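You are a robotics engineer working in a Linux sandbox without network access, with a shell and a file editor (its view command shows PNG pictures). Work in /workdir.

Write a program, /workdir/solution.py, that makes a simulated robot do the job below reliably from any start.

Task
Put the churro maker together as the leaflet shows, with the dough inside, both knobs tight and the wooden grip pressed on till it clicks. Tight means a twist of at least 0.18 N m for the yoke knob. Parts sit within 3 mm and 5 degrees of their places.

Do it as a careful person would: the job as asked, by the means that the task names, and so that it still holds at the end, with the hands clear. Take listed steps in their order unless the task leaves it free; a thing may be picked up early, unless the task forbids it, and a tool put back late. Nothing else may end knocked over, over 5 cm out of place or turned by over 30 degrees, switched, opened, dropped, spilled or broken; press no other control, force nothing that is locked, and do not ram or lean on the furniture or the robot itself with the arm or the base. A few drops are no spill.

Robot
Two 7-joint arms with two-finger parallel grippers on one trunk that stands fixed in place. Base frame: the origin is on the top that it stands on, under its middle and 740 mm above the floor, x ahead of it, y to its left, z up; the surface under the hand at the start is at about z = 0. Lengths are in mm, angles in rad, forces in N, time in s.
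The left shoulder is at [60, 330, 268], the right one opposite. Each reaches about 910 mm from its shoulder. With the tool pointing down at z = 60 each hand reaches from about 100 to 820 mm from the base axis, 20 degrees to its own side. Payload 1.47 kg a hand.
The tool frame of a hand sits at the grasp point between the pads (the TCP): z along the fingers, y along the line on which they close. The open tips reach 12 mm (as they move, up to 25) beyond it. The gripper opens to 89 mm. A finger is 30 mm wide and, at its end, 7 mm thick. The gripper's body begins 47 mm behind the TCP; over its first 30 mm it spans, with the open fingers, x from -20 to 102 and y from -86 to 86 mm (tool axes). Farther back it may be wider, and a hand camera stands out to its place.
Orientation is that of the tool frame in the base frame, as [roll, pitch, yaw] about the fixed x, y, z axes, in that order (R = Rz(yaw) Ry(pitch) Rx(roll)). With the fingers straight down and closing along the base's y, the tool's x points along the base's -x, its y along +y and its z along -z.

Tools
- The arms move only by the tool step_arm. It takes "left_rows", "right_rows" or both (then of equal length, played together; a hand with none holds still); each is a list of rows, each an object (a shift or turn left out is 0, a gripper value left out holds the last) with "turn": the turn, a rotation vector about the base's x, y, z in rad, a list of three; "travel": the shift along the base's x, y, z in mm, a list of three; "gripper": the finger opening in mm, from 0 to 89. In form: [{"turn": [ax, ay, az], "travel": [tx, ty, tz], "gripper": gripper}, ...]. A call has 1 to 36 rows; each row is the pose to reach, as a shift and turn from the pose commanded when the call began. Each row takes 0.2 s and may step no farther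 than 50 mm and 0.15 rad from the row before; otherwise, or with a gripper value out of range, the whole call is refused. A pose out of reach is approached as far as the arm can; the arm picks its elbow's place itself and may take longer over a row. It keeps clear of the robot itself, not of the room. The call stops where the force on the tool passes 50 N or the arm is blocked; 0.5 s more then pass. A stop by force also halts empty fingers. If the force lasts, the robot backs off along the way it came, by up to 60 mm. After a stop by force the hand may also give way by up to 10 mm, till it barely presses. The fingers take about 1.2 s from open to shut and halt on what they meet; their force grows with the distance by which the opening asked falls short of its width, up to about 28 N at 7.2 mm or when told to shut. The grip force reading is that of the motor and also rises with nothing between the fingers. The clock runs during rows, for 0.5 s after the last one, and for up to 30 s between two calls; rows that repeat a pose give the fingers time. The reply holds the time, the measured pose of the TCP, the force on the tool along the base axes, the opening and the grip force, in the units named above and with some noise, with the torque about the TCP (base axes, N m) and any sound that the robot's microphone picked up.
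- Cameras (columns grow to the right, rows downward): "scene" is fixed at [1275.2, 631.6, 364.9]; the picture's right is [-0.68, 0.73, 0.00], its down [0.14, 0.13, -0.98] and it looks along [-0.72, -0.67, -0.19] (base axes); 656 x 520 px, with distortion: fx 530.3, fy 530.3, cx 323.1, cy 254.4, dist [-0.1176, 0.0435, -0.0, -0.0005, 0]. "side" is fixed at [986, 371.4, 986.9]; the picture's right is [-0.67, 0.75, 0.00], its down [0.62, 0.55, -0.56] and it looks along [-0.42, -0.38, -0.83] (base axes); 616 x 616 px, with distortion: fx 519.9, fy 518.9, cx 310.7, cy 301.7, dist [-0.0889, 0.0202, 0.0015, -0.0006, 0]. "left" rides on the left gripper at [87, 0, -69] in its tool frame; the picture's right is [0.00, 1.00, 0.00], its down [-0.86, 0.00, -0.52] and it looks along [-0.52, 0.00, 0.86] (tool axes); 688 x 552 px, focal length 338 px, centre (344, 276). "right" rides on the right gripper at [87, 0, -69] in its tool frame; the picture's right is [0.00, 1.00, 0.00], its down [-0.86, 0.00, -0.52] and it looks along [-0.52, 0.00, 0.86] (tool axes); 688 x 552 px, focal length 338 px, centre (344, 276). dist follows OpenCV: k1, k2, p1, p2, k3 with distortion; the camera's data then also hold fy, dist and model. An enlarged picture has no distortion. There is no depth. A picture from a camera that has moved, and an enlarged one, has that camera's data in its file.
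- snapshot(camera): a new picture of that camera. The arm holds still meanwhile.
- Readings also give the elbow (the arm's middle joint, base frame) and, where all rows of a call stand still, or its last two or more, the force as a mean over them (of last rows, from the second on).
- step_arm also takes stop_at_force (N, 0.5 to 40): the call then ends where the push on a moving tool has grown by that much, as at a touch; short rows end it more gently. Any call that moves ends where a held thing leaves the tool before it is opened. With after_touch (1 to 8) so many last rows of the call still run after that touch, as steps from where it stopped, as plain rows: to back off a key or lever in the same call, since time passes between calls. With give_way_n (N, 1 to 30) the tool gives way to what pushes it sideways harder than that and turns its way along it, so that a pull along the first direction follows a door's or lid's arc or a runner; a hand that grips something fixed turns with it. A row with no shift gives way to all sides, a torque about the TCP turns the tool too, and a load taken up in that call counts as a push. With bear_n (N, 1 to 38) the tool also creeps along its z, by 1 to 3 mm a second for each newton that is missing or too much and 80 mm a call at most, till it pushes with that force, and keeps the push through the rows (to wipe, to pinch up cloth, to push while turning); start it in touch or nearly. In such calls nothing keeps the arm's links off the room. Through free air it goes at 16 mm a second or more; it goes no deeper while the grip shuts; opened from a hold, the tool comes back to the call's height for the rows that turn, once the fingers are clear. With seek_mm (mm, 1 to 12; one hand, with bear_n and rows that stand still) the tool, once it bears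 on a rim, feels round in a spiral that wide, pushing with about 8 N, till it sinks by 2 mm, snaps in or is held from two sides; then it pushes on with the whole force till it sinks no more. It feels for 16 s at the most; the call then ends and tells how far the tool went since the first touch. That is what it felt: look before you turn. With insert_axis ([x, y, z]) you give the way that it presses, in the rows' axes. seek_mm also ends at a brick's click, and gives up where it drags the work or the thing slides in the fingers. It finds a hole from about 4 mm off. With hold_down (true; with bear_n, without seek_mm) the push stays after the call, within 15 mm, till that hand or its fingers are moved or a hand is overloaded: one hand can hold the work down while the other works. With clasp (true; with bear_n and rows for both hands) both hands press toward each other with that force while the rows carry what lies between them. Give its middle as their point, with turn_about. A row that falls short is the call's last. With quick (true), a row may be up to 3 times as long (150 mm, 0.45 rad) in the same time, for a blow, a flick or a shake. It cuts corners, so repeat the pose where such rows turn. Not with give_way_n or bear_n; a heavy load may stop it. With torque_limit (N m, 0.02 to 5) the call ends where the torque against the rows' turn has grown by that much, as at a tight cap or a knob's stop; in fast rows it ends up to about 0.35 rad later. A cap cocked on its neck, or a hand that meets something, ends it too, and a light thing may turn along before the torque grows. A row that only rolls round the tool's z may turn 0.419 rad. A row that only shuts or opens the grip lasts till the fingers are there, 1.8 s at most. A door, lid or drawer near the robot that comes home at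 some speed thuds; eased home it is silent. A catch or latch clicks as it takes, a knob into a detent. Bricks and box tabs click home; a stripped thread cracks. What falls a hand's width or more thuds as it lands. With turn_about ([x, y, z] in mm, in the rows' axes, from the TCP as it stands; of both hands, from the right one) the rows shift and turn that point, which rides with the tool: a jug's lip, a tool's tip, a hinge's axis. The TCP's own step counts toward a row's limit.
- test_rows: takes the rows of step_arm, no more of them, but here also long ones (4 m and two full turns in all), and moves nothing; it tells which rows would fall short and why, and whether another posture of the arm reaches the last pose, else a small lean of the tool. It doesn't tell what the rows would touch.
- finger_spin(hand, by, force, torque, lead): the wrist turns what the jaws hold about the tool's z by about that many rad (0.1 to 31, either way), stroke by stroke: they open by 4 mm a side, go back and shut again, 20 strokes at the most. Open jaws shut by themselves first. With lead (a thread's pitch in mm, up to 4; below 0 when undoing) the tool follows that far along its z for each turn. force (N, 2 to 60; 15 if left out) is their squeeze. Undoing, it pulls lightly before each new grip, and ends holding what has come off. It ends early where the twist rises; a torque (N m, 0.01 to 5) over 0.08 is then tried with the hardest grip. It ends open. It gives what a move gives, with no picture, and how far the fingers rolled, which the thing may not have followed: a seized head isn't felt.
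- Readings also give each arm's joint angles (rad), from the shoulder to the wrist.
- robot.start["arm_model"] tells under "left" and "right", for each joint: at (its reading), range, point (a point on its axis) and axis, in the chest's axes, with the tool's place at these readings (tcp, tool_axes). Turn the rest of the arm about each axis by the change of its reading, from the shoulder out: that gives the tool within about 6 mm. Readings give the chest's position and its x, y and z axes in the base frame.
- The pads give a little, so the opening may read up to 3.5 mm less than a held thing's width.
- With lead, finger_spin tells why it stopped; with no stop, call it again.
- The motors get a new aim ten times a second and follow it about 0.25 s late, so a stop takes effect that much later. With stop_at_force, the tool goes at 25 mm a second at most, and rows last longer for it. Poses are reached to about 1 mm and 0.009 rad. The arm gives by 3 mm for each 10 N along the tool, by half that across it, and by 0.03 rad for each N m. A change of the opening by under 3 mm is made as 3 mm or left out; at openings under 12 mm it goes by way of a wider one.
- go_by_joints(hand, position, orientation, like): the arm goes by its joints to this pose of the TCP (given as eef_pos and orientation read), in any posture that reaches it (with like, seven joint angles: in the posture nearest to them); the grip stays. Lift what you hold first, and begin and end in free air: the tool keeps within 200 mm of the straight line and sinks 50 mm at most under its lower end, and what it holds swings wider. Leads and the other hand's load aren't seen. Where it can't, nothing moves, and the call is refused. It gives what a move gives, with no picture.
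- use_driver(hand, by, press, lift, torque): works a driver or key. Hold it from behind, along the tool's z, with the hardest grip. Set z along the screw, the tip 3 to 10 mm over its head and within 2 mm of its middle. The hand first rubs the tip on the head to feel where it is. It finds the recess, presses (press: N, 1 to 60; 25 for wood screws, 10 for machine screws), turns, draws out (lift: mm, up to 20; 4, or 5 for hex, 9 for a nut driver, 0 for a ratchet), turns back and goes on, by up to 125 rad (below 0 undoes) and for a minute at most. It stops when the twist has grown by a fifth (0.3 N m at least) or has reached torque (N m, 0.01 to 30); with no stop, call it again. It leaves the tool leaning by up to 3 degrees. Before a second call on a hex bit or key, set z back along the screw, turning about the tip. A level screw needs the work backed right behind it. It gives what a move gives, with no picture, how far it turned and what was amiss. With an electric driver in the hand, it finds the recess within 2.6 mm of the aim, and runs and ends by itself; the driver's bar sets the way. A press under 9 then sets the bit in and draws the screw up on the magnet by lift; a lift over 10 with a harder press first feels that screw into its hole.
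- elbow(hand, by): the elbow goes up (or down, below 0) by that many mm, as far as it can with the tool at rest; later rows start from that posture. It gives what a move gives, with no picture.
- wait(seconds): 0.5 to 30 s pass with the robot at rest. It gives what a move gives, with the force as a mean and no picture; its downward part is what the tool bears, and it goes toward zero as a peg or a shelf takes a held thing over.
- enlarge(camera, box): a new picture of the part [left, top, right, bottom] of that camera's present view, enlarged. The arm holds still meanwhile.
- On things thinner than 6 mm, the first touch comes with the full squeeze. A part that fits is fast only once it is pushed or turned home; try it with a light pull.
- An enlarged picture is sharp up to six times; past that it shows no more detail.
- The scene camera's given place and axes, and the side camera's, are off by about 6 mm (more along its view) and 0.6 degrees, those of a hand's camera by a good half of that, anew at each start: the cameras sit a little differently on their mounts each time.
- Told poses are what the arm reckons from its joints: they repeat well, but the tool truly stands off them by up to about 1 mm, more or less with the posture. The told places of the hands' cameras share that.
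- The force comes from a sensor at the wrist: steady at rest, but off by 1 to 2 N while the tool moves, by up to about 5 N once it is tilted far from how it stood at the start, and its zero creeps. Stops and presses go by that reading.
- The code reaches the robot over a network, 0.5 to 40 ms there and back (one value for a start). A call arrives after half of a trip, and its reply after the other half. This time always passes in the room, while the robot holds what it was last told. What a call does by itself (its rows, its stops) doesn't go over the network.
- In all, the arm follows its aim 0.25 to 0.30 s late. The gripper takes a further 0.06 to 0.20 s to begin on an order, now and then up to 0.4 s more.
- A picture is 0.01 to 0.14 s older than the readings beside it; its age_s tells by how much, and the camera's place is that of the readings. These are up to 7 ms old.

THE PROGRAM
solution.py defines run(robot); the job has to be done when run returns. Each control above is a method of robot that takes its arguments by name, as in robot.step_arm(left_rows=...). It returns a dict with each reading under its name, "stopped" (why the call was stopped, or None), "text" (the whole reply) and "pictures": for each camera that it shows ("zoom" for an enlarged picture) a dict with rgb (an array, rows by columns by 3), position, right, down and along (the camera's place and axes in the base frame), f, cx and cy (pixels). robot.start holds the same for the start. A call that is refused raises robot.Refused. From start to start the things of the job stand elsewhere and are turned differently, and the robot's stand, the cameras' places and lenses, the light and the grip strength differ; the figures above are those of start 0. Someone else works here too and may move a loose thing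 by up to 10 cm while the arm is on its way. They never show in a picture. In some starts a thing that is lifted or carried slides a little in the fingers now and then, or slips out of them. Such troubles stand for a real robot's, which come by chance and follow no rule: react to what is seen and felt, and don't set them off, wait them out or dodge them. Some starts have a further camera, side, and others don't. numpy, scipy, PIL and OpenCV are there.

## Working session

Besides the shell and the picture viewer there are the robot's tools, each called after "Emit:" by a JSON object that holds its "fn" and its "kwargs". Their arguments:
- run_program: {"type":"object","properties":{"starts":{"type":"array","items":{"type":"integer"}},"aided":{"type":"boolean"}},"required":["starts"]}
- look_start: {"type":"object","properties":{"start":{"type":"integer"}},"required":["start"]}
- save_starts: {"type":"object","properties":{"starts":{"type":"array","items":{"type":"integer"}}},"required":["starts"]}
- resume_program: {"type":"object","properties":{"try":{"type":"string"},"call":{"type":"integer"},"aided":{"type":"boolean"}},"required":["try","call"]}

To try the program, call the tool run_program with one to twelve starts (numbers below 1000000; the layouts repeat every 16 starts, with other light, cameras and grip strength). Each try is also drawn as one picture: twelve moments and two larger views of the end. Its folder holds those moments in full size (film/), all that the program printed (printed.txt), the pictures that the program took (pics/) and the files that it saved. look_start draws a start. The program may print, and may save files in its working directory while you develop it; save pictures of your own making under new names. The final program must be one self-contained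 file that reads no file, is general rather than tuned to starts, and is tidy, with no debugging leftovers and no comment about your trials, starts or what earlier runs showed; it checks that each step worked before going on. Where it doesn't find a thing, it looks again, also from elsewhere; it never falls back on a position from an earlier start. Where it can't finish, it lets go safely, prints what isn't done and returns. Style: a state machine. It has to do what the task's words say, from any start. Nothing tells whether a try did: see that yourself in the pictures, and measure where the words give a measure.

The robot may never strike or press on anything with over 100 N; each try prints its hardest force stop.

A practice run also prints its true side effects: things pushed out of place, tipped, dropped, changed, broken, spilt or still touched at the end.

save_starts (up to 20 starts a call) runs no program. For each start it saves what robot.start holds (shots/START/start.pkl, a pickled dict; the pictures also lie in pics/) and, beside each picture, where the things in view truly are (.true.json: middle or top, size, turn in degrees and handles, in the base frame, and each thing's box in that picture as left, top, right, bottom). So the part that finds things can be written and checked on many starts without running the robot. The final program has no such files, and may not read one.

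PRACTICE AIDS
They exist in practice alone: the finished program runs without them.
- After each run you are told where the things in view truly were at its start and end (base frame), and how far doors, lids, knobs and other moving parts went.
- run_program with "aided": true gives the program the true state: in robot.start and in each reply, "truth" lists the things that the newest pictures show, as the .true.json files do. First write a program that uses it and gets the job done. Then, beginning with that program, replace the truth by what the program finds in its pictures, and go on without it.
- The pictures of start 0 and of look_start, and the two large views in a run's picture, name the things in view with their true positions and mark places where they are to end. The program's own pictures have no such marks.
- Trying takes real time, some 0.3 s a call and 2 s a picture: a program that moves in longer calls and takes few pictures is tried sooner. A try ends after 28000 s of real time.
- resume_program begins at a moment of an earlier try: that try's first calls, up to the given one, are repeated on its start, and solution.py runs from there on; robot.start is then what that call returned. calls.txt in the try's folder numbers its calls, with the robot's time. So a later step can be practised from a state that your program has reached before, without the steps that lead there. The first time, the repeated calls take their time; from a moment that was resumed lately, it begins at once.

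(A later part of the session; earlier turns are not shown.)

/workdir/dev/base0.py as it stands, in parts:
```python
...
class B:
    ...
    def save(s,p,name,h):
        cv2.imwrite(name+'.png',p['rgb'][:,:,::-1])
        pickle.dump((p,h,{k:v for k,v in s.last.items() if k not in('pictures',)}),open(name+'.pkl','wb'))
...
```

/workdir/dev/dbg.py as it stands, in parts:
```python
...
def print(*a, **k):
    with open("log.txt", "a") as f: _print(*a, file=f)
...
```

Emit:
{"fn": "run_program", "kwargs": {"starts": [218,219,220,221,222,223,224,225,226,227]}}

```text
start 218: the program ran to its end; ended at 857 s after 305 calls; force stops 0; side effects: none; picture: runs/054_start218/film.png
truly, at the start (base frame, mm): star nozzle middle [643.0, -129.0, 32.0], turned -147.0 degrees; dough barrel middle [861.0, 2.0, 55.0], turned -175.0 degrees; roll of dough middle [428.0, 53.0, 41.0], turned -119.0 degrees; plunger middle [381.0, -138.0, 57.0], turned -67.0 degrees; yoke bar middle [310.0, 50.0, 30.0], turned -180.0 degrees; yoke knob middle [212.0, -171.0, 23.0], turned -47.0 degrees; yoke knob middle [95.0, -3.0, 11.0], turned 129.0 degrees; plunger grip middle [181.0, -100.0, 29.0], turned 148.0 degrees; churro maker frame middle [510.0, -55.0, 98.0], turned -180.0 degrees; churro work board middle [510.0, -25.0, 19.0], turned -180.0 degrees; leaflet middle [790.0, -338.0, 133.0], turned -179.0 degrees
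truly, at the end (base frame, mm): star nozzle middle [510.0, -54.0, 68.0], turned -144.0 degrees; dough barrel middle [510.0, -54.0, 115.0], turned 176.0 degrees; roll of dough middle [511.0, -54.0, 101.0], turned -135.0 degrees; plunger middle [510.0, -54.0, 175.0], turned -57.0 degrees; yoke bar middle [510.0, -55.0, 163.0], turned 180.0 degrees; yoke knob middle [566.0, -55.0, 180.0], turned -40.0 degrees; yoke knob middle [454.0, -55.0, 180.0], turned -164.0 degrees; plunger grip middle [510.0, -54.0, 223.0], turned 166.0 degrees
The churro maker is put together.

start 219: the program ran to its end; ended at 916 s after 319 calls; force stops 0; side effects: none; picture: runs/054_start219/film.png
truly, at the start (base frame, mm): star nozzle middle [675.0, -159.0, 34.0], turned -24.0 degrees; dough barrel middle [698.0, 7.0, 55.0], turned -77.0 degrees; roll of dough middle [609.0, 119.0, 41.0], turned -124.0 degrees; plunger middle [366.0, -63.0, 57.0], turned -39.0 degrees; yoke bar middle [310.0, 50.0, 30.0], turned -180.0 degrees; yoke knob middle [236.0, -63.0, 23.0], turned -71.0 degrees; yoke knob middle [149.0, -66.0, 23.0], turned -32.0 degrees; plunger grip middle [272.0, -136.0, 29.0], turned -160.0 degrees; churro maker frame middle [510.0, -55.0, 98.0], turned -180.0 degrees; churro work board middle [510.0, -25.0, 19.0], turned -180.0 degrees
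truly, at the end (base frame, mm): star nozzle middle [510.0, -55.0, 68.0], turned -41.0 degrees; dough barrel middle [510.0, -55.0, 115.0], turned -66.0 degrees; roll of dough middle [511.0, -56.0, 101.0], turned -135.0 degrees; plunger middle [510.0, -55.0, 175.0], turned -29.0 degrees; yoke bar middle [510.0, -55.0, 163.0], turned 180.0 degrees; yoke knob middle [566.0, -55.0, 180.0], turned -57.0 degrees; yoke knob middle [454.0, -55.0, 180.0], turned -16.0 degrees; plunger grip middle [510.0, -55.0, 223.0], turned -152.0 degrees
GRASP: the barrel is no longer where it was
The churro maker is put together.

start 220: the program ran to its end; ended at 813 s after 272 calls; force stops 0; side effects: none; picture: runs/054_start220/film.png
truly, at the start (base frame, mm): star nozzle middle [681.0, -134.0, 34.0], turned -103.0 degrees; dough barrel middle [640.0, 8.0, 55.0], turned 110.0 degrees; roll of dough middle [595.0, 99.0, 41.0], turned 74.0 degrees; plunger middle [397.0, -188.0, 57.0], turned -44.0 degrees; yoke bar middle [260.0, 50.0, 30.0], turned -180.0 degrees; yoke knob middle [74.0, -97.0, 23.0], turned -15.0 degrees; yoke knob middle [330.0, 4.0, 23.0], turned 87.0 degrees; plunger grip middle [258.0, -42.0, 29.0], turned 131.0 degrees; leaflet middle [669.0, -328.0, 133.0], turned 178.0 degrees; churro maker frame middle [460.0, -55.0, 98.0], turned -180.0 degrees; churro work board middle [460.0, -25.0, 19.0], turned -180.0 degrees
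truly, at the end (base frame, mm): star nozzle middle [459.0, -54.0, 68.0], turned -69.0 degrees; dough barrel middle [459.0, -55.0, 115.0], turned 109.0 degrees; roll of dough middle [459.0, -55.0, 101.0], turned 56.0 degrees; plunger middle [460.0, -55.0, 175.0], turned -25.0 degrees; yoke bar middle [459.0, -55.0, 163.0], turned 180.0 degrees; yoke knob middle [516.0, -55.0, 180.0], turned -45.0 degrees; yoke knob middle [404.0, -55.0, 180.0], turned 24.0 degrees; plunger grip middle [460.0, -55.0, 223.0], turned 116.0 degrees
The churro maker is put together.

start 221: the program ran to its end; ended at 851 s after 301 calls; force stops 0; side effects: none; picture: runs/054_start221/film.png
truly, at the start (base frame, mm): star nozzle middle [649.0, -167.0, 34.0], turned 104.0 degrees; dough barrel middle [820.0, -24.0, 55.0], turned -83.0 degrees; roll of dough middle [502.0, 60.0, 41.0], turned 170.0 degrees; plunger middle [322.0, -63.0, 57.0], turned -29.0 degrees; yoke bar middle [310.0, 50.0, 30.0], turned -180.0 degrees; yoke knob middle [208.0, -79.0, 23.0], turned -90.0 degrees; yoke knob middle [113.0, -80.0, 23.0], turned -86.0 degrees; plunger grip middle [194.0, -168.0, 29.0], turned 157.0 degrees; churro maker frame middle [510.0, -55.0, 98.0], turned -180.0 degrees; churro work board middle [510.0, -25.0, 19.0], turned -180.0 degrees
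truly, at the end (base frame, mm): star nozzle middle [511.0, -54.0, 68.0], turned 102.0 degrees; dough barrel middle [511.0, -55.0, 115.0], turned -86.0 degrees; roll of dough middle [511.0, -55.0, 101.0], turned 158.0 degrees; plunger middle [510.0, -55.0, 175.0], turned -51.0 degrees; yoke bar middle [510.0, -56.0, 163.0], turned 180.0 degrees; yoke knob middle [566.0, -55.0, 180.0], turned -135.0 degrees; yoke knob middle [454.0, -55.0, 180.0], turned -92.0 degrees; plunger grip middle [510.0, -55.0, 223.0], turned 178.0 degrees
GRASP: the knob is no longer where it was
The churro maker is put together.

start 222: the program ran to its end; ended at 891 s after 340 calls; force stops 0; side effects: none; picture: runs/054_start222/film.png
truly, at the start (base frame, mm): star nozzle middle [624.0, -151.0, 34.0], turned -161.0 degrees; dough barrel middle [764.0, -41.0, 55.0], turned 85.0 degrees; roll of dough middle [397.0, 52.0, 41.0], turned -94.0 degrees; plunger middle [293.0, -156.0, 57.0], turned 15.0 degrees; yoke bar middle [260.0, 50.0, 30.0], turned -180.0 degrees; yoke knob middle [171.0, -15.0, 23.0], turned 161.0 degrees; yoke knob middle [89.0, -20.0, 23.0], turned -125.0 degrees; plunger grip middle [131.0, -92.0, 29.0], turned -80.0 degrees; churro maker frame middle [460.0, -55.0, 98.0], turned -180.0 degrees; leaflet middle [630.0, -333.0, 133.0], turned 177.0 degrees; churro work board middle [460.0, -25.0, 19.0], turned -180.0 degrees
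truly, at the end (base frame, mm): star nozzle middle [459.0, -54.0, 68.0], turned -177.0 degrees; dough barrel middle [459.0, -54.0, 115.0], turned 102.0 degrees; roll of dough middle [461.0, -55.0, 101.0], turned -107.0 degrees; plunger middle [459.0, -55.0, 175.0], turned 17.0 degrees; yoke bar middle [459.0, -55.0, 163.0], turned 180.0 degrees; yoke knob middle [516.0, -55.0, 180.0], turned 99.0 degrees; yoke knob middle [404.0, -55.0, 180.0], turned -96.0 degrees; plunger grip middle [459.0, -55.0, 223.0], turned -106.0 degrees
The churro maker is put together.

start 223: the program ran to its end; ended at 1196 s after 475 calls; force stops 0; side effects: none; picture: runs/054_start223/film.png
truly, at the start (base frame, mm): star nozzle middle [478.0, -181.0, 34.0], turned -143.0 degrees; dough barrel middle [776.0, -82.0, 55.0], turned 143.0 degrees; roll of dough middle [638.0, 77.0, 41.0], turned -42.0 degrees; plunger middle [350.0, -175.0, 57.0], turned 88.0 degrees; yoke bar middle [310.0, 50.0, 30.0], turned -180.0 degrees; yoke knob middle [128.0, 15.0, 23.0], turned -24.0 degrees; yoke knob middle [268.0, -134.0, 23.0], turned 144.0 degrees; plunger grip middle [160.0, -101.0, 29.0], turned 119.0 degrees; churro maker frame middle [510.0, -55.0, 98.0], turned -180.0 degrees; churro work board middle [510.0, -25.0, 19.0], turned -180.0 degrees
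truly, at the end (base frame, mm): star nozzle middle [510.0, -54.0, 68.0], turned -112.0 degrees; dough barrel middle [510.0, -53.0, 115.0], turned 154.0 degrees; roll of dough middle [511.0, -54.0, 101.0], turned -58.0 degrees; plunger middle [510.0, -54.0, 175.0], turned 111.0 degrees; yoke bar middle [510.0, -54.0, 163.0], turned -180.0 degrees; yoke knob middle [454.0, -55.0, 180.0], turned 127.0 degrees; yoke knob middle [566.0, -54.0, 180.0], turned 161.0 degrees; plunger grip middle [510.0, -54.0, 223.0], turned 141.0 degrees
CARRY: stopped in row 6 (left hand): the held thing left the tool; the commanded pose is now the measured one
CARRY: stopped in row 10 (left hand): the held thing left the tool; the commanded pose is now the measured one
CARRY: stopped in row 5 (left hand): the held thing left the tool; the commanded pose is now the measured one
CARRY: stopped in row 14 (left hand): the held thing left the tool; the commanded pose is now the measured one
The churro maker is put together.

start 224: the program ran to its end; ended at 836 s after 284 calls; force stops 0; side effects: none; picture: runs/054_start224/film.png
truly, at the start (base frame, mm): star nozzle middle [643.0, -154.0, 34.0], turned 99.0 degrees; dough barrel middle [864.0, -12.0, 55.0], turned 70.0 degrees; roll of dough middle [634.0, 111.0, 41.0], turned 166.0 degrees; plunger middle [307.0, -160.0, 57.0], turned 77.0 degrees; yoke bar middle [310.0, 50.0, 30.0], turned -180.0 degrees; yoke knob middle [161.0, -135.0, 23.0], turned -35.0 degrees; yoke knob middle [263.0, -11.0, 23.0], turned -102.0 degrees; plunger grip middle [132.0, 9.0, 29.0], turned 175.0 degrees; churro maker frame middle [510.0, -55.0, 98.0], turned -180.0 degrees; churro work board middle [510.0, -25.0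, 19.0], turned -180.0 degrees; leaflet middle [771.0, -320.0, 133.0], turned -178.0 degrees
truly, at the end (base frame, mm): star nozzle middle [511.0, -55.0, 68.0], turned 96.0 degrees; dough barrel middle [510.0, -56.0, 115.0], turned 68.0 degrees; roll of dough middle [508.0, -56.0, 101.0], turned 147.0 degrees; plunger middle [510.0, -56.0, 175.0], turned 99.0 degrees; yoke bar middle [510.0, -55.0, 163.0], turned 180.0 degrees; yoke knob middle [566.0, -55.0, 180.0], turned -37.0 degrees; yoke knob middle [454.0, -55.0, 180.0], turned -96.0 degrees; plunger grip middle [510.0, -56.0, 223.0], turned -142.0 degrees
The churro maker is put together.

start 225: the program ran to its end; ended at 1627 s after 591 calls; force stops 0; side effects: none; picture: runs/054_start225/film.png
truly, at the start (base frame, mm): star nozzle middle [732.0, -145.0, 34.0], turned 162.0 degrees; dough barrel middle [695.0, -4.0, 55.0], turned 70.0 degrees; roll of dough middle [577.0, 55.0, 41.0], turned 27.0 degrees; plunger middle [323.0, -221.0, 49.0], turned -14.0 degrees; yoke bar middle [310.0, 50.0, 30.0], turned 180.0 degrees; yoke knob middle [376.0, -2.0, 23.0], turned -137.0 degrees; yoke knob middle [90.0, -70.0, 13.0], turned -82.0 degrees; plunger grip middle [180.0, -135.0, 29.0], turned 1.0 degrees; churro maker frame middle [510.0, -55.0, 98.0], turned 180.0 degrees; churro work board middle [510.0, -25.0, 19.0], turned 180.0 degrees
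truly, at the end (base frame, mm): star nozzle middle [510.0, -55.0, 68.0], turned -178.0 degrees; dough barrel middle [510.0, -55.0, 115.0], turned 133.0 degrees; roll of dough middle [509.0, -54.0, 101.0], turned -28.0 degrees; plunger middle [510.0, -55.0, 175.0], turned 12.0 degrees; yoke bar middle [510.0, -55.0, 163.0], turned 180.0 degrees; yoke knob middle [566.0, -55.0, 180.0], turned -137.0 degrees; yoke knob middle [454.0, -55.0, 180.0], turned 0.0 degrees; plunger grip middle [510.0, -55.0, 223.0], turned 8.0 degrees
GRASP: the barrel is no longer where it was
SET_DOWN: stopped in row 7 (right hand): the held thing left the tool; the commanded pose is now the measured one
SET_DOWN: stopped in row 6 (right hand): the held thing left the tool; the commanded pose is now the measured one
SET_DOWN: stopped in row 5 (left hand): the held thing left the tool; the commanded pose is now the measured one
CARRY: stopped in row 7 (left hand): the held thing left the tool; the commanded pose is now the measured one
The churro maker is put together.

start 226: the program ran to its end; ended at 851 s after 313 calls; force stops 0; side effects: none; picture: runs/054_start226/film.png
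truly, at the start (base frame, mm): star nozzle middle [734.0, -81.0, 34.0], turned 78.0 degrees; dough barrel middle [868.0, -26.0, 55.0], turned 34.0 degrees; roll of dough middle [614.0, 65.0, 41.0], turned 29.0 degrees; plunger middle [325.0, -177.0, 57.0], turned 58.0 degrees; yoke bar middle [310.0, 50.0, 30.0], turned 180.0 degrees; yoke knob middle [253.0, 2.0, 23.0], turned -24.0 degrees; yoke knob middle [241.0, -132.0, 23.0], turned -141.0 degrees; plunger grip middle [165.0, -146.0, 29.0], turned -169.0 degrees; churro maker frame middle [510.0, -55.0, 98.0], turned -180.0 degrees; churro work board middle [510.0, -25.0, 19.0], turned -180.0 degrees
truly, at the end (base frame, mm): star nozzle middle [511.0, -54.0, 68.0], turned 81.0 degrees; dough barrel middle [511.0, -54.0, 115.0], turned 29.0 degrees; roll of dough middle [510.0, -54.0, 101.0], turned 23.0 degrees; plunger middle [510.0, -54.0, 175.0], turned 54.0 degrees; yoke bar middle [510.0, -55.0, 163.0], turned -180.0 degrees; yoke knob middle [454.0, -55.0, 180.0], turned -61.0 degrees; yoke knob middle [566.0, -55.0, 180.0], turned -127.0 degrees; plunger grip middle [510.0, -54.0, 223.0], turned -154.0 degrees
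The churro maker is put together.

start 227: the program ran to its end; ended at 1612 s after 746 calls; force stops 0; side effects: none; picture: runs/054_start227/film.png
truly, at the start (base frame, mm): star nozzle middle [459.0, -203.0, 22.0], turned 29.0 degrees; dough barrel middle [812.0, -74.0, 55.0], turned 102.0 degrees; roll of dough middle [736.0, 94.0, 41.0], turned -14.0 degrees; plunger middle [286.0, -168.0, 57.0], turned 37.0 degrees; yoke bar middle [310.0, 50.0, 30.0], turned -180.0 degrees; yoke knob middle [231.0, -7.0, 23.0], turned -43.0 degrees; yoke knob middle [129.0, -105.0, 23.0], turned 149.0 degrees; plunger grip middle [196.0, -138.0, 29.0], turned 171.0 degrees; churro maker frame middle [510.0, -55.0, 98.0], turned -180.0 degrees; churro work board middle [510.0, -25.0, 19.0], turned -180.0 degrees
truly, at the end (base frame, mm): star nozzle middle [510.0, -54.0, 68.0], turned 16.0 degrees; dough barrel middle [510.0, -54.0, 115.0], turned 119.0 degrees; roll of dough middle [510.0, -54.0, 101.0], turned -39.0 degrees; plunger middle [510.0, -54.0, 175.0], turned 62.0 degrees; yoke bar middle [510.0, -54.0, 163.0], turned -180.0 degrees; yoke knob middle [566.0, -55.0, 180.0], turned -3.0 degrees; yoke knob middle [454.0, -54.0, 180.0], turned 142.0 degrees; plunger grip middle [510.0, -54.0, 223.0], turned -161.0 degrees
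GRASP: the nozzle is no longer where it was
CARRY: stopped in row 5 (left hand): the held thing left the tool; the commanded pose is now the measured one
SET_DOWN: stopped in row 15 (right hand): the held thing left the tool; the commanded pose is now the measured one
SET_DOWN: stopped in row 9 (right hand): the held thing left the tool; the commanded pose is now the measured one
SET_DOWN: stopped in row 17 (right hand): the held thing left the tool; the commanded pose is now the measured one
The churro maker is put together.
```

```bash
cd /workdir; cmp solution.py final_v2.py && echo same; ls runs/054_start227/film; python - <<'EOF'
from PIL import Image, ImageDraw
im=Image.open('/workdir/runs/054_start227/film.png'); print(im.size)
EOF
```

```text
same
00_0s.png
01_75s.png
02_118s.png
03_171s.png
04_242s.png
05_342s.png
06_474s.png
07_665s.png
08_920s.png
09_1081s.png
10_1324s.png
11_1612s.png
(1280, 1000)
```

View /workdir/runs/054_start227/film.png

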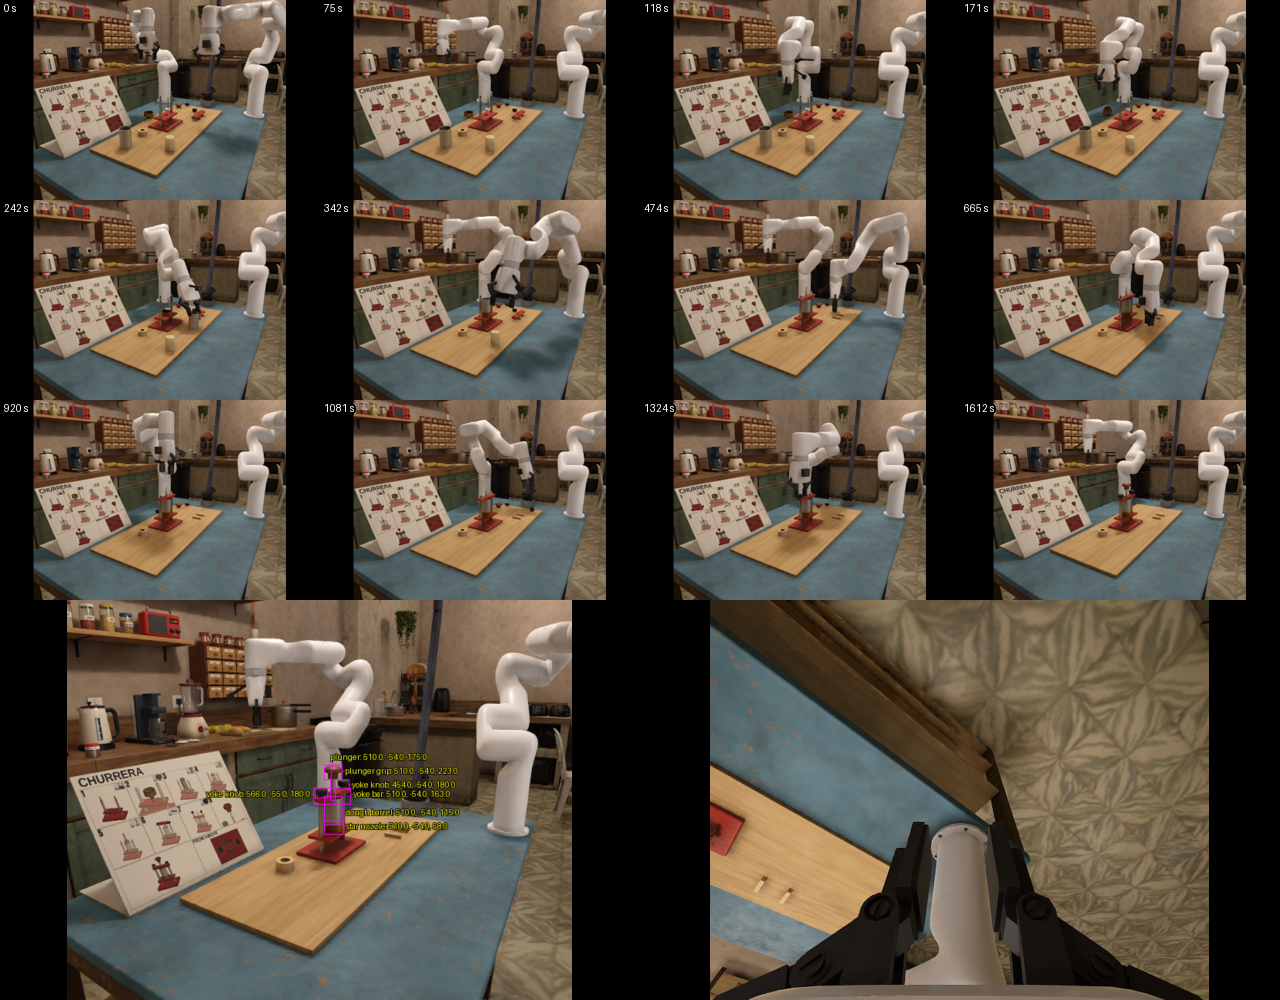

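Emit:
{"fn": "run_program", "kwargs": {"starts": [228,229,230,231,232,233]}}

```text
start 228: the program ran to its end; ended at 832 s after 285 calls; force stops 0; side effects: none; picture: runs/055_start228/film.png
truly, at the start (base frame, mm): star nozzle middle [456.0, -212.0, 20.0], turned 27.0 degrees; dough barrel middle [776.0, 18.0, 55.0], turned 165.0 degrees; roll of dough middle [537.0, 83.0, 41.0], turned 110.0 degrees; plunger middle [550.0, -180.0, 57.0], turned 8.0 degrees; yoke bar middle [310.0, 50.0, 30.0], turned 180.0 degrees; yoke knob middle [175.0, -129.0, 23.0], turned -32.0 degrees; yoke knob middle [175.0, -77.0, 23.0], turned 3.0 degrees; plunger grip middle [256.0, -88.0, 29.0], turned 84.0 degrees; churro maker frame middle [510.0, -55.0, 98.0], turned 180.0 degrees; churro work board middle [510.0, -25.0, 19.0], turned 180.0 degrees
truly, at the end (base frame, mm): star nozzle middle [510.0, -55.0, 68.0], turned -15.0 degrees; dough barrel middle [510.0, -55.0, 115.0], turned 175.0 degrees; roll of dough middle [510.0, -55.0, 101.0], turned 95.0 degrees; plunger middle [510.0, -55.0, 175.0], turned 17.0 degrees; yoke bar middle [509.0, -55.0, 163.0], turned 180.0 degrees; yoke knob middle [454.0, -55.0, 180.0], turned -37.0 degrees; yoke knob middle [566.0, -55.0, 180.0], turned -45.0 degrees; plunger grip middle [510.0, -55.0, 223.0], turned 76.0 degrees
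The churro maker is put together.

start 229: the program ran to its end; ended at 983 s after 387 calls; force stops 0; side effects: none; picture: runs/055_start229/film.png
truly, at the start (base frame, mm): star nozzle middle [693.0, -148.0, 32.0], turned 87.0 degrees; dough barrel middle [814.0, -22.0, 55.0], turned 14.0 degrees; roll of dough middle [702.0, 63.0, 41.0], turned -146.0 degrees; plunger middle [306.0, -148.0, 57.0], turned 132.0 degrees; yoke bar middle [310.0, 50.0, 30.0], turned -180.0 degrees; yoke knob middle [180.0, -180.0, 23.0], turned -28.0 degrees; yoke knob middle [236.0, -211.0, 13.0], turned 2.0 degrees; plunger grip middle [121.0, -72.0, 29.0], turned 100.0 degrees; churro maker frame middle [510.0, -55.0, 98.0], turned -180.0 degrees; churro work board middle [510.0, -25.0, 19.0], turned -180.0 degrees; leaflet middle [773.0, -322.0, 133.0], turned 179.0 degrees
truly, at the end (base frame, mm): star nozzle middle [511.0, -54.0, 68.0], turned -74.0 degrees; dough barrel middle [511.0, -53.0, 115.0], turned 23.0 degrees; roll of dough middle [510.0, -53.0, 101.0], turned -150.0 degrees; plunger middle [511.0, -53.0, 175.0], turned 156.0 degrees; yoke bar middle [510.0, -53.0, 163.0], turned -180.0 degrees; yoke knob middle [566.0, -54.0, 180.0], turned 2.0 degrees; yoke knob middle [454.0, -55.0, 180.0], turned -106.0 degrees; plunger grip middle [511.0, -53.0, 223.0], turned 112.0 degrees
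LIFT: stopped in row 4 (left hand): the held thing left the tool; the commanded pose is now the measured one
The churro maker is put together.

start 230: the program ran to its end; ended at 833 s after 284 calls; force stops 0; side effects: none; picture: runs/055_start230/film.png
truly, at the start (base frame, mm): star nozzle middle [687.0, -148.0, 34.0], turned 103.0 degrees; dough barrel middle [789.0, -83.0, 55.0], turned 87.0 degrees; roll of dough middle [573.0, 91.0, 41.0], turned 80.0 degrees; plunger middle [442.0, -162.0, 57.0], turned -88.0 degrees; yoke bar middle [310.0, 50.0, 30.0], turned -180.0 degrees; yoke knob middle [190.0, -183.0, 23.0], turned 155.0 degrees; yoke knob middle [146.0, -45.0, 23.0], turned -3.0 degrees; plunger grip middle [363.0, -43.0, 29.0], turned -104.0 degrees; churro maker frame middle [510.0, -55.0, 98.0], turned -180.0 degrees; churro work board middle [510.0, -25.0, 19.0], turned -180.0 degrees
truly, at the end (base frame, mm): star nozzle middle [511.0, -54.0, 68.0], turned 67.0 degrees; dough barrel middle [511.0, -54.0, 115.0], turned 101.0 degrees; roll of dough middle [511.0, -55.0, 101.0], turned 66.0 degrees; plunger middle [511.0, -54.0, 175.0], turned -73.0 degrees; yoke bar middle [510.0, -54.0, 163.0], turned 180.0 degrees; yoke knob middle [454.0, -55.0, 180.0], turned 177.0 degrees; yoke knob middle [566.0, -55.0, 180.0], turned -76.0 degrees; plunger grip middle [511.0, -54.0, 223.0], turned -74.0 degrees
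The churro maker is put together.

start 231: the program ran to its end; ended at 874 s after 318 calls; force stops 0; side effects: none; picture: runs/055_start231/film.png
truly, at the start (base frame, mm): star nozzle middle [518.0, -209.0, 22.0], turned -118.0 degrees; dough barrel middle [805.0, -90.0, 55.0], turned 111.0 degrees; roll of dough middle [742.0, 103.0, 41.0], turned 68.0 degrees; plunger middle [295.0, -180.0, 57.0], turned -54.0 degrees; yoke bar middle [310.0, 50.0, 30.0], turned -180.0 degrees; yoke knob middle [129.0, 10.0, 23.0], turned 163.0 degrees; yoke knob middle [187.0, -132.0, 23.0], turned 106.0 degrees; plunger grip middle [360.0, -14.0, 29.0], turned -139.0 degrees; churro maker frame middle [510.0, -55.0, 98.0], turned -180.0 degrees; churro work board middle [510.0, -25.0, 19.0], turned -180.0 degrees; leaflet middle [811.0, -327.0, 133.0], turned -177.0 degrees
truly, at the end (base frame, mm): star nozzle middle [510.0, -55.0, 68.0], turned -112.0 degrees; dough barrel middle [510.0, -56.0, 115.0], turned 111.0 degrees; roll of dough middle [509.0, -55.0, 101.0], turned 53.0 degrees; plunger middle [510.0, -55.0, 175.0], turned -24.0 degrees; yoke bar middle [509.0, -55.0, 163.0], turned 180.0 degrees; yoke knob middle [566.0, -55.0, 180.0], turned 108.0 degrees; yoke knob middle [454.0, -55.0, 180.0], turned 110.0 degrees; plunger grip middle [510.0, -55.0, 223.0], turned -179.0 degrees
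The churro maker is put together.

start 232: the program ran to its end; ended at 955 s after 361 calls; force stops 0; side effects: none; picture: runs/055_start232/film.png
truly, at the start (base frame, mm): star nozzle middle [685.0, -107.0, 32.0], turned 46.0 degrees; dough barrel middle [762.0, -17.0, 55.0], turned -44.0 degrees; roll of dough middle [293.0, 107.0, 41.0], turned 178.0 degrees; plunger middle [447.0, -213.0, 45.0], turned 124.0 degrees; yoke bar middle [260.0, 50.0, 30.0], turned -180.0 degrees; yoke knob middle [137.0, -87.0, 23.0], turned 93.0 degrees; yoke knob middle [255.0, -35.0, 23.0], turned 161.0 degrees; plunger grip middle [102.0, -12.0, 29.0], turned -13.0 degrees; churro maker frame middle [460.0, -55.0, 98.0], turned -180.0 degrees; churro work board middle [460.0, -25.0, 19.0], turned -180.0 degrees
truly, at the end (base frame, mm): star nozzle middle [461.0, -54.0, 68.0], turned 70.0 degrees; dough barrel middle [460.0, -55.0, 115.0], turned -34.0 degrees; roll of dough middle [461.0, -55.0, 101.0], turned 151.0 degrees; plunger middle [460.0, -54.0, 175.0], turned 146.0 degrees; yoke bar middle [460.0, -54.0, 163.0], turned 180.0 degrees; yoke knob middle [516.0, -55.0, 180.0], turned 89.0 degrees; yoke knob middle [404.0, -55.0, 180.0], turned 122.0 degrees; plunger grip middle [460.0, -54.0, 223.0], turned 36.0 degrees
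LIFT: stopped in row 1 (right hand): the held thing left the tool; the commanded pose is now the measured one
The churro maker is put together.

start 233: the program ran to its end; ended at 968 s after 351 calls; force stops 0; side effects: none; picture: runs/055_start233/film.png
truly, at the start (base frame, mm): star nozzle middle [728.0, -112.0, 34.0], turned -106.0 degrees; dough barrel middle [845.0, -66.0, 55.0], turned 82.0 degrees; roll of dough middle [440.0, 54.0, 41.0], turned 17.0 degrees; plunger middle [613.0, -180.0, 57.0], turned 93.0 degrees; yoke bar middle [310.0, 50.0, 30.0], turned -180.0 degrees; yoke knob middle [270.0, -100.0, 23.0], turned -58.0 degrees; yoke knob middle [140.0, -135.0, 23.0], turned 38.0 degrees; plunger grip middle [162.0, 1.0, 29.0], turned 4.0 degrees; churro maker frame middle [510.0, -55.0, 98.0], turned -180.0 degrees; churro work board middle [510.0, -25.0, 19.0], turned -180.0 degrees
truly, at the end (base frame, mm): star nozzle middle [510.0, -55.0, 68.0], turned -62.0 degrees; dough barrel middle [510.0, -55.0, 115.0], turned 82.0 degrees; roll of dough middle [510.0, -54.0, 101.0], turned 12.0 degrees; plunger middle [510.0, -55.0, 175.0], turned 103.0 degrees; yoke bar middle [509.0, -55.0, 163.0], turned -180.0 degrees; yoke knob middle [454.0, -55.0, 180.0], turned -49.0 degrees; yoke knob middle [566.0, -54.0, 180.0], turned 33.0 degrees; plunger grip middle [510.0, -55.0, 223.0], turned 2.0 degrees
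SET_DOWN: stopped in row 5 (right hand): the held thing left the tool; the commanded pose is now the measured one
The churro maker is put together.
```

```bash
cd /workdir
for d in runs/05[45]_*; do cmp -s solution.py $d/solution.py && s=same || s=DIFFERENT; echo "$d $s drops=$(grep -c 'left the tool\|slipped' $d/printed.txt) gone=$(grep -c 'no longer' $d/printed.txt) other=$(grep -vc 'left the tool\|slipped\|no longer\|put together' $d/printed.txt)"; done
python - <<'EOF'
import glob
from PIL import Image, ImageDraw
runs=sorted(glob.glob('/workdir/runs/05[45]_*'))
sheet=Image.new('RGB',(4*400,4*300))
for i,d in enumerate(runs):
    im=Image.open(sorted(glob.glob(d+'/film/*.png'))[-1]).convert('RGB'); w,h=im.size
    im=im.crop((int(w*.14),int(h*.2),int(w*.94),int(h*.92))).resize((400,300),Image.LANCZOS)
    ImageDraw.Draw(im).text((4,4),d[-3:],fill='yellow'); sheet.paste(im,(i%4*400,i//4*300))
sheet.save('/workdir/ends_v2.png')
EOF
```

```text
runs/054_start218 same drops=0 gone=0 other=0
runs/054_start219 same drops=0 gone=1 other=0
runs/054_start220 same drops=0 gone=0 other=0
runs/054_start221 same drops=0 gone=1 other=0
runs/054_start222 same drops=0 gone=0 other=0
runs/054_start223 same drops=4 gone=0 other=0
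runs/054_start224 same drops=0 gone=0 other=0
runs/054_start225 same drops=4 gone=1 other=0
runs/054_start226 same drops=0 gone=0 other=0
runs/054_start227 same drops=4 gone=1 other=0
runs/055_start228 same drops=0 gone=0 other=0
runs/055_start229 same drops=1 gone=0 other=0
runs/055_start230 same drops=0 gone=0 other=0
runs/055_start231 same drops=0 gone=0 other=0
runs/055_start232 same drops=1 gone=0 other=0
runs/055_start233 same drops=1 gone=0 other=0
```

View /workdir/ends_v2.png

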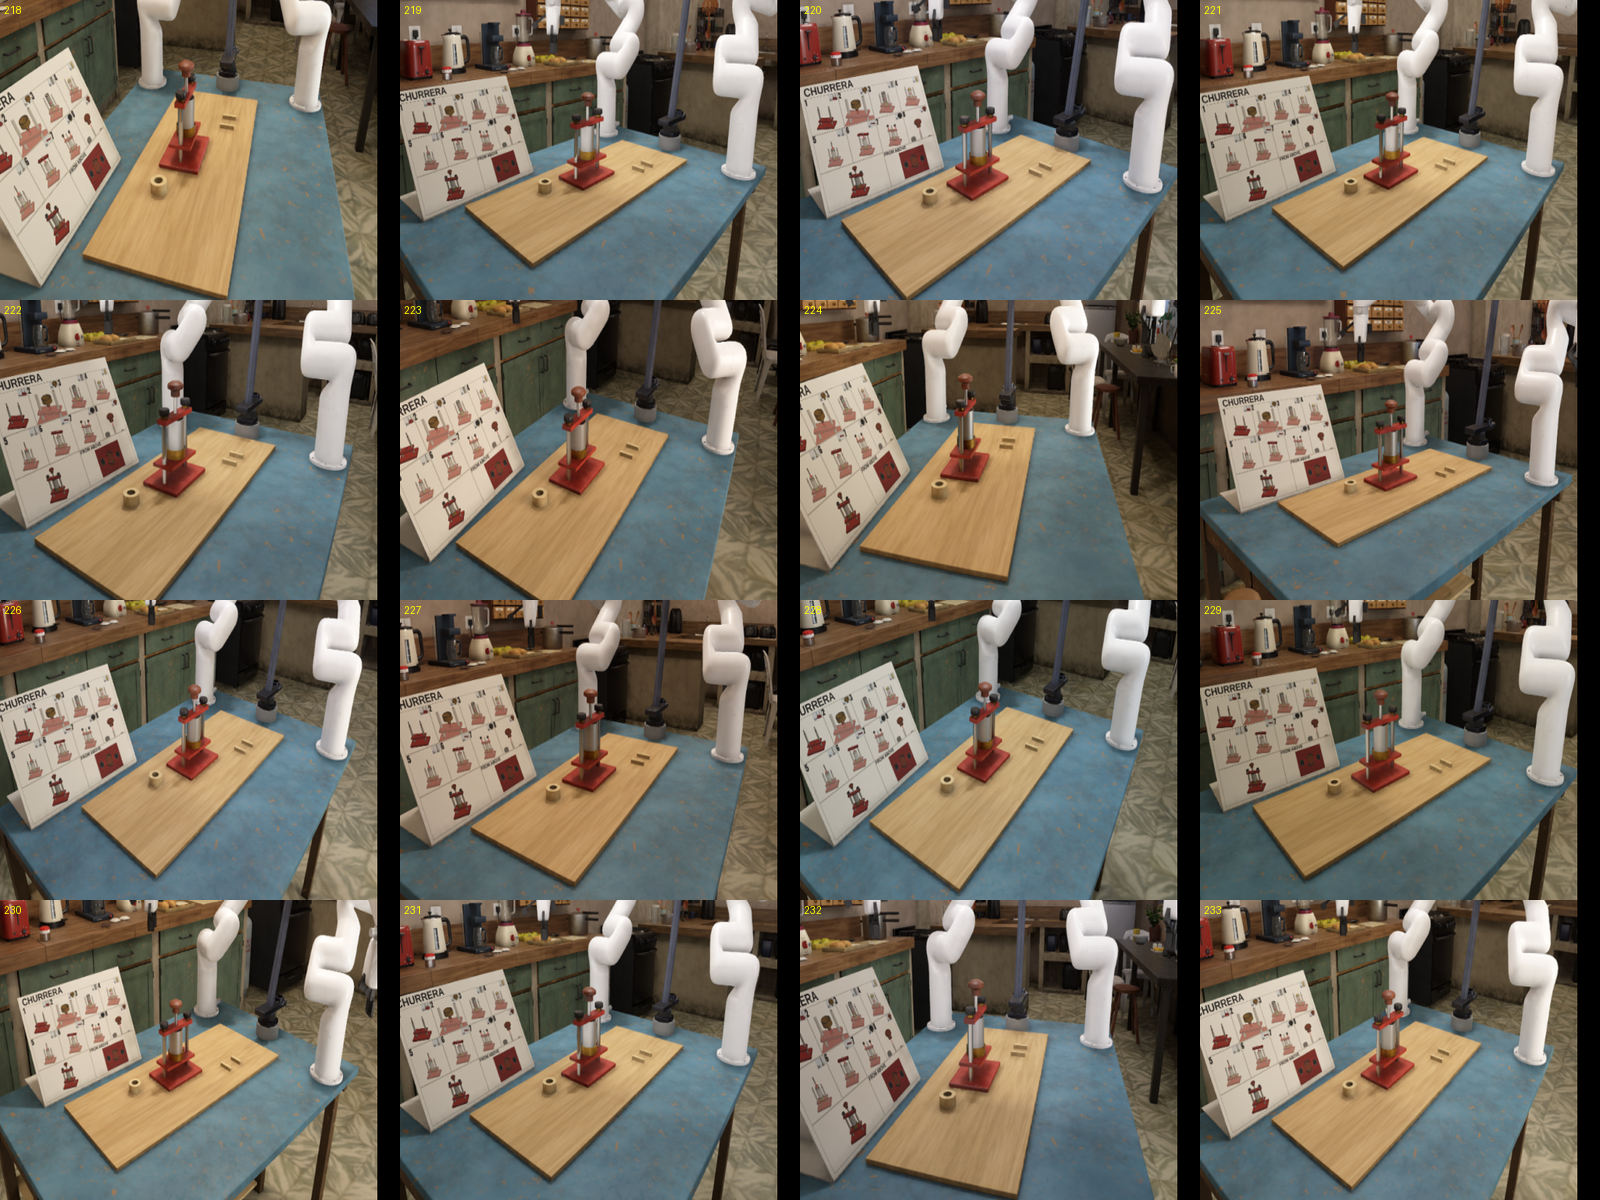

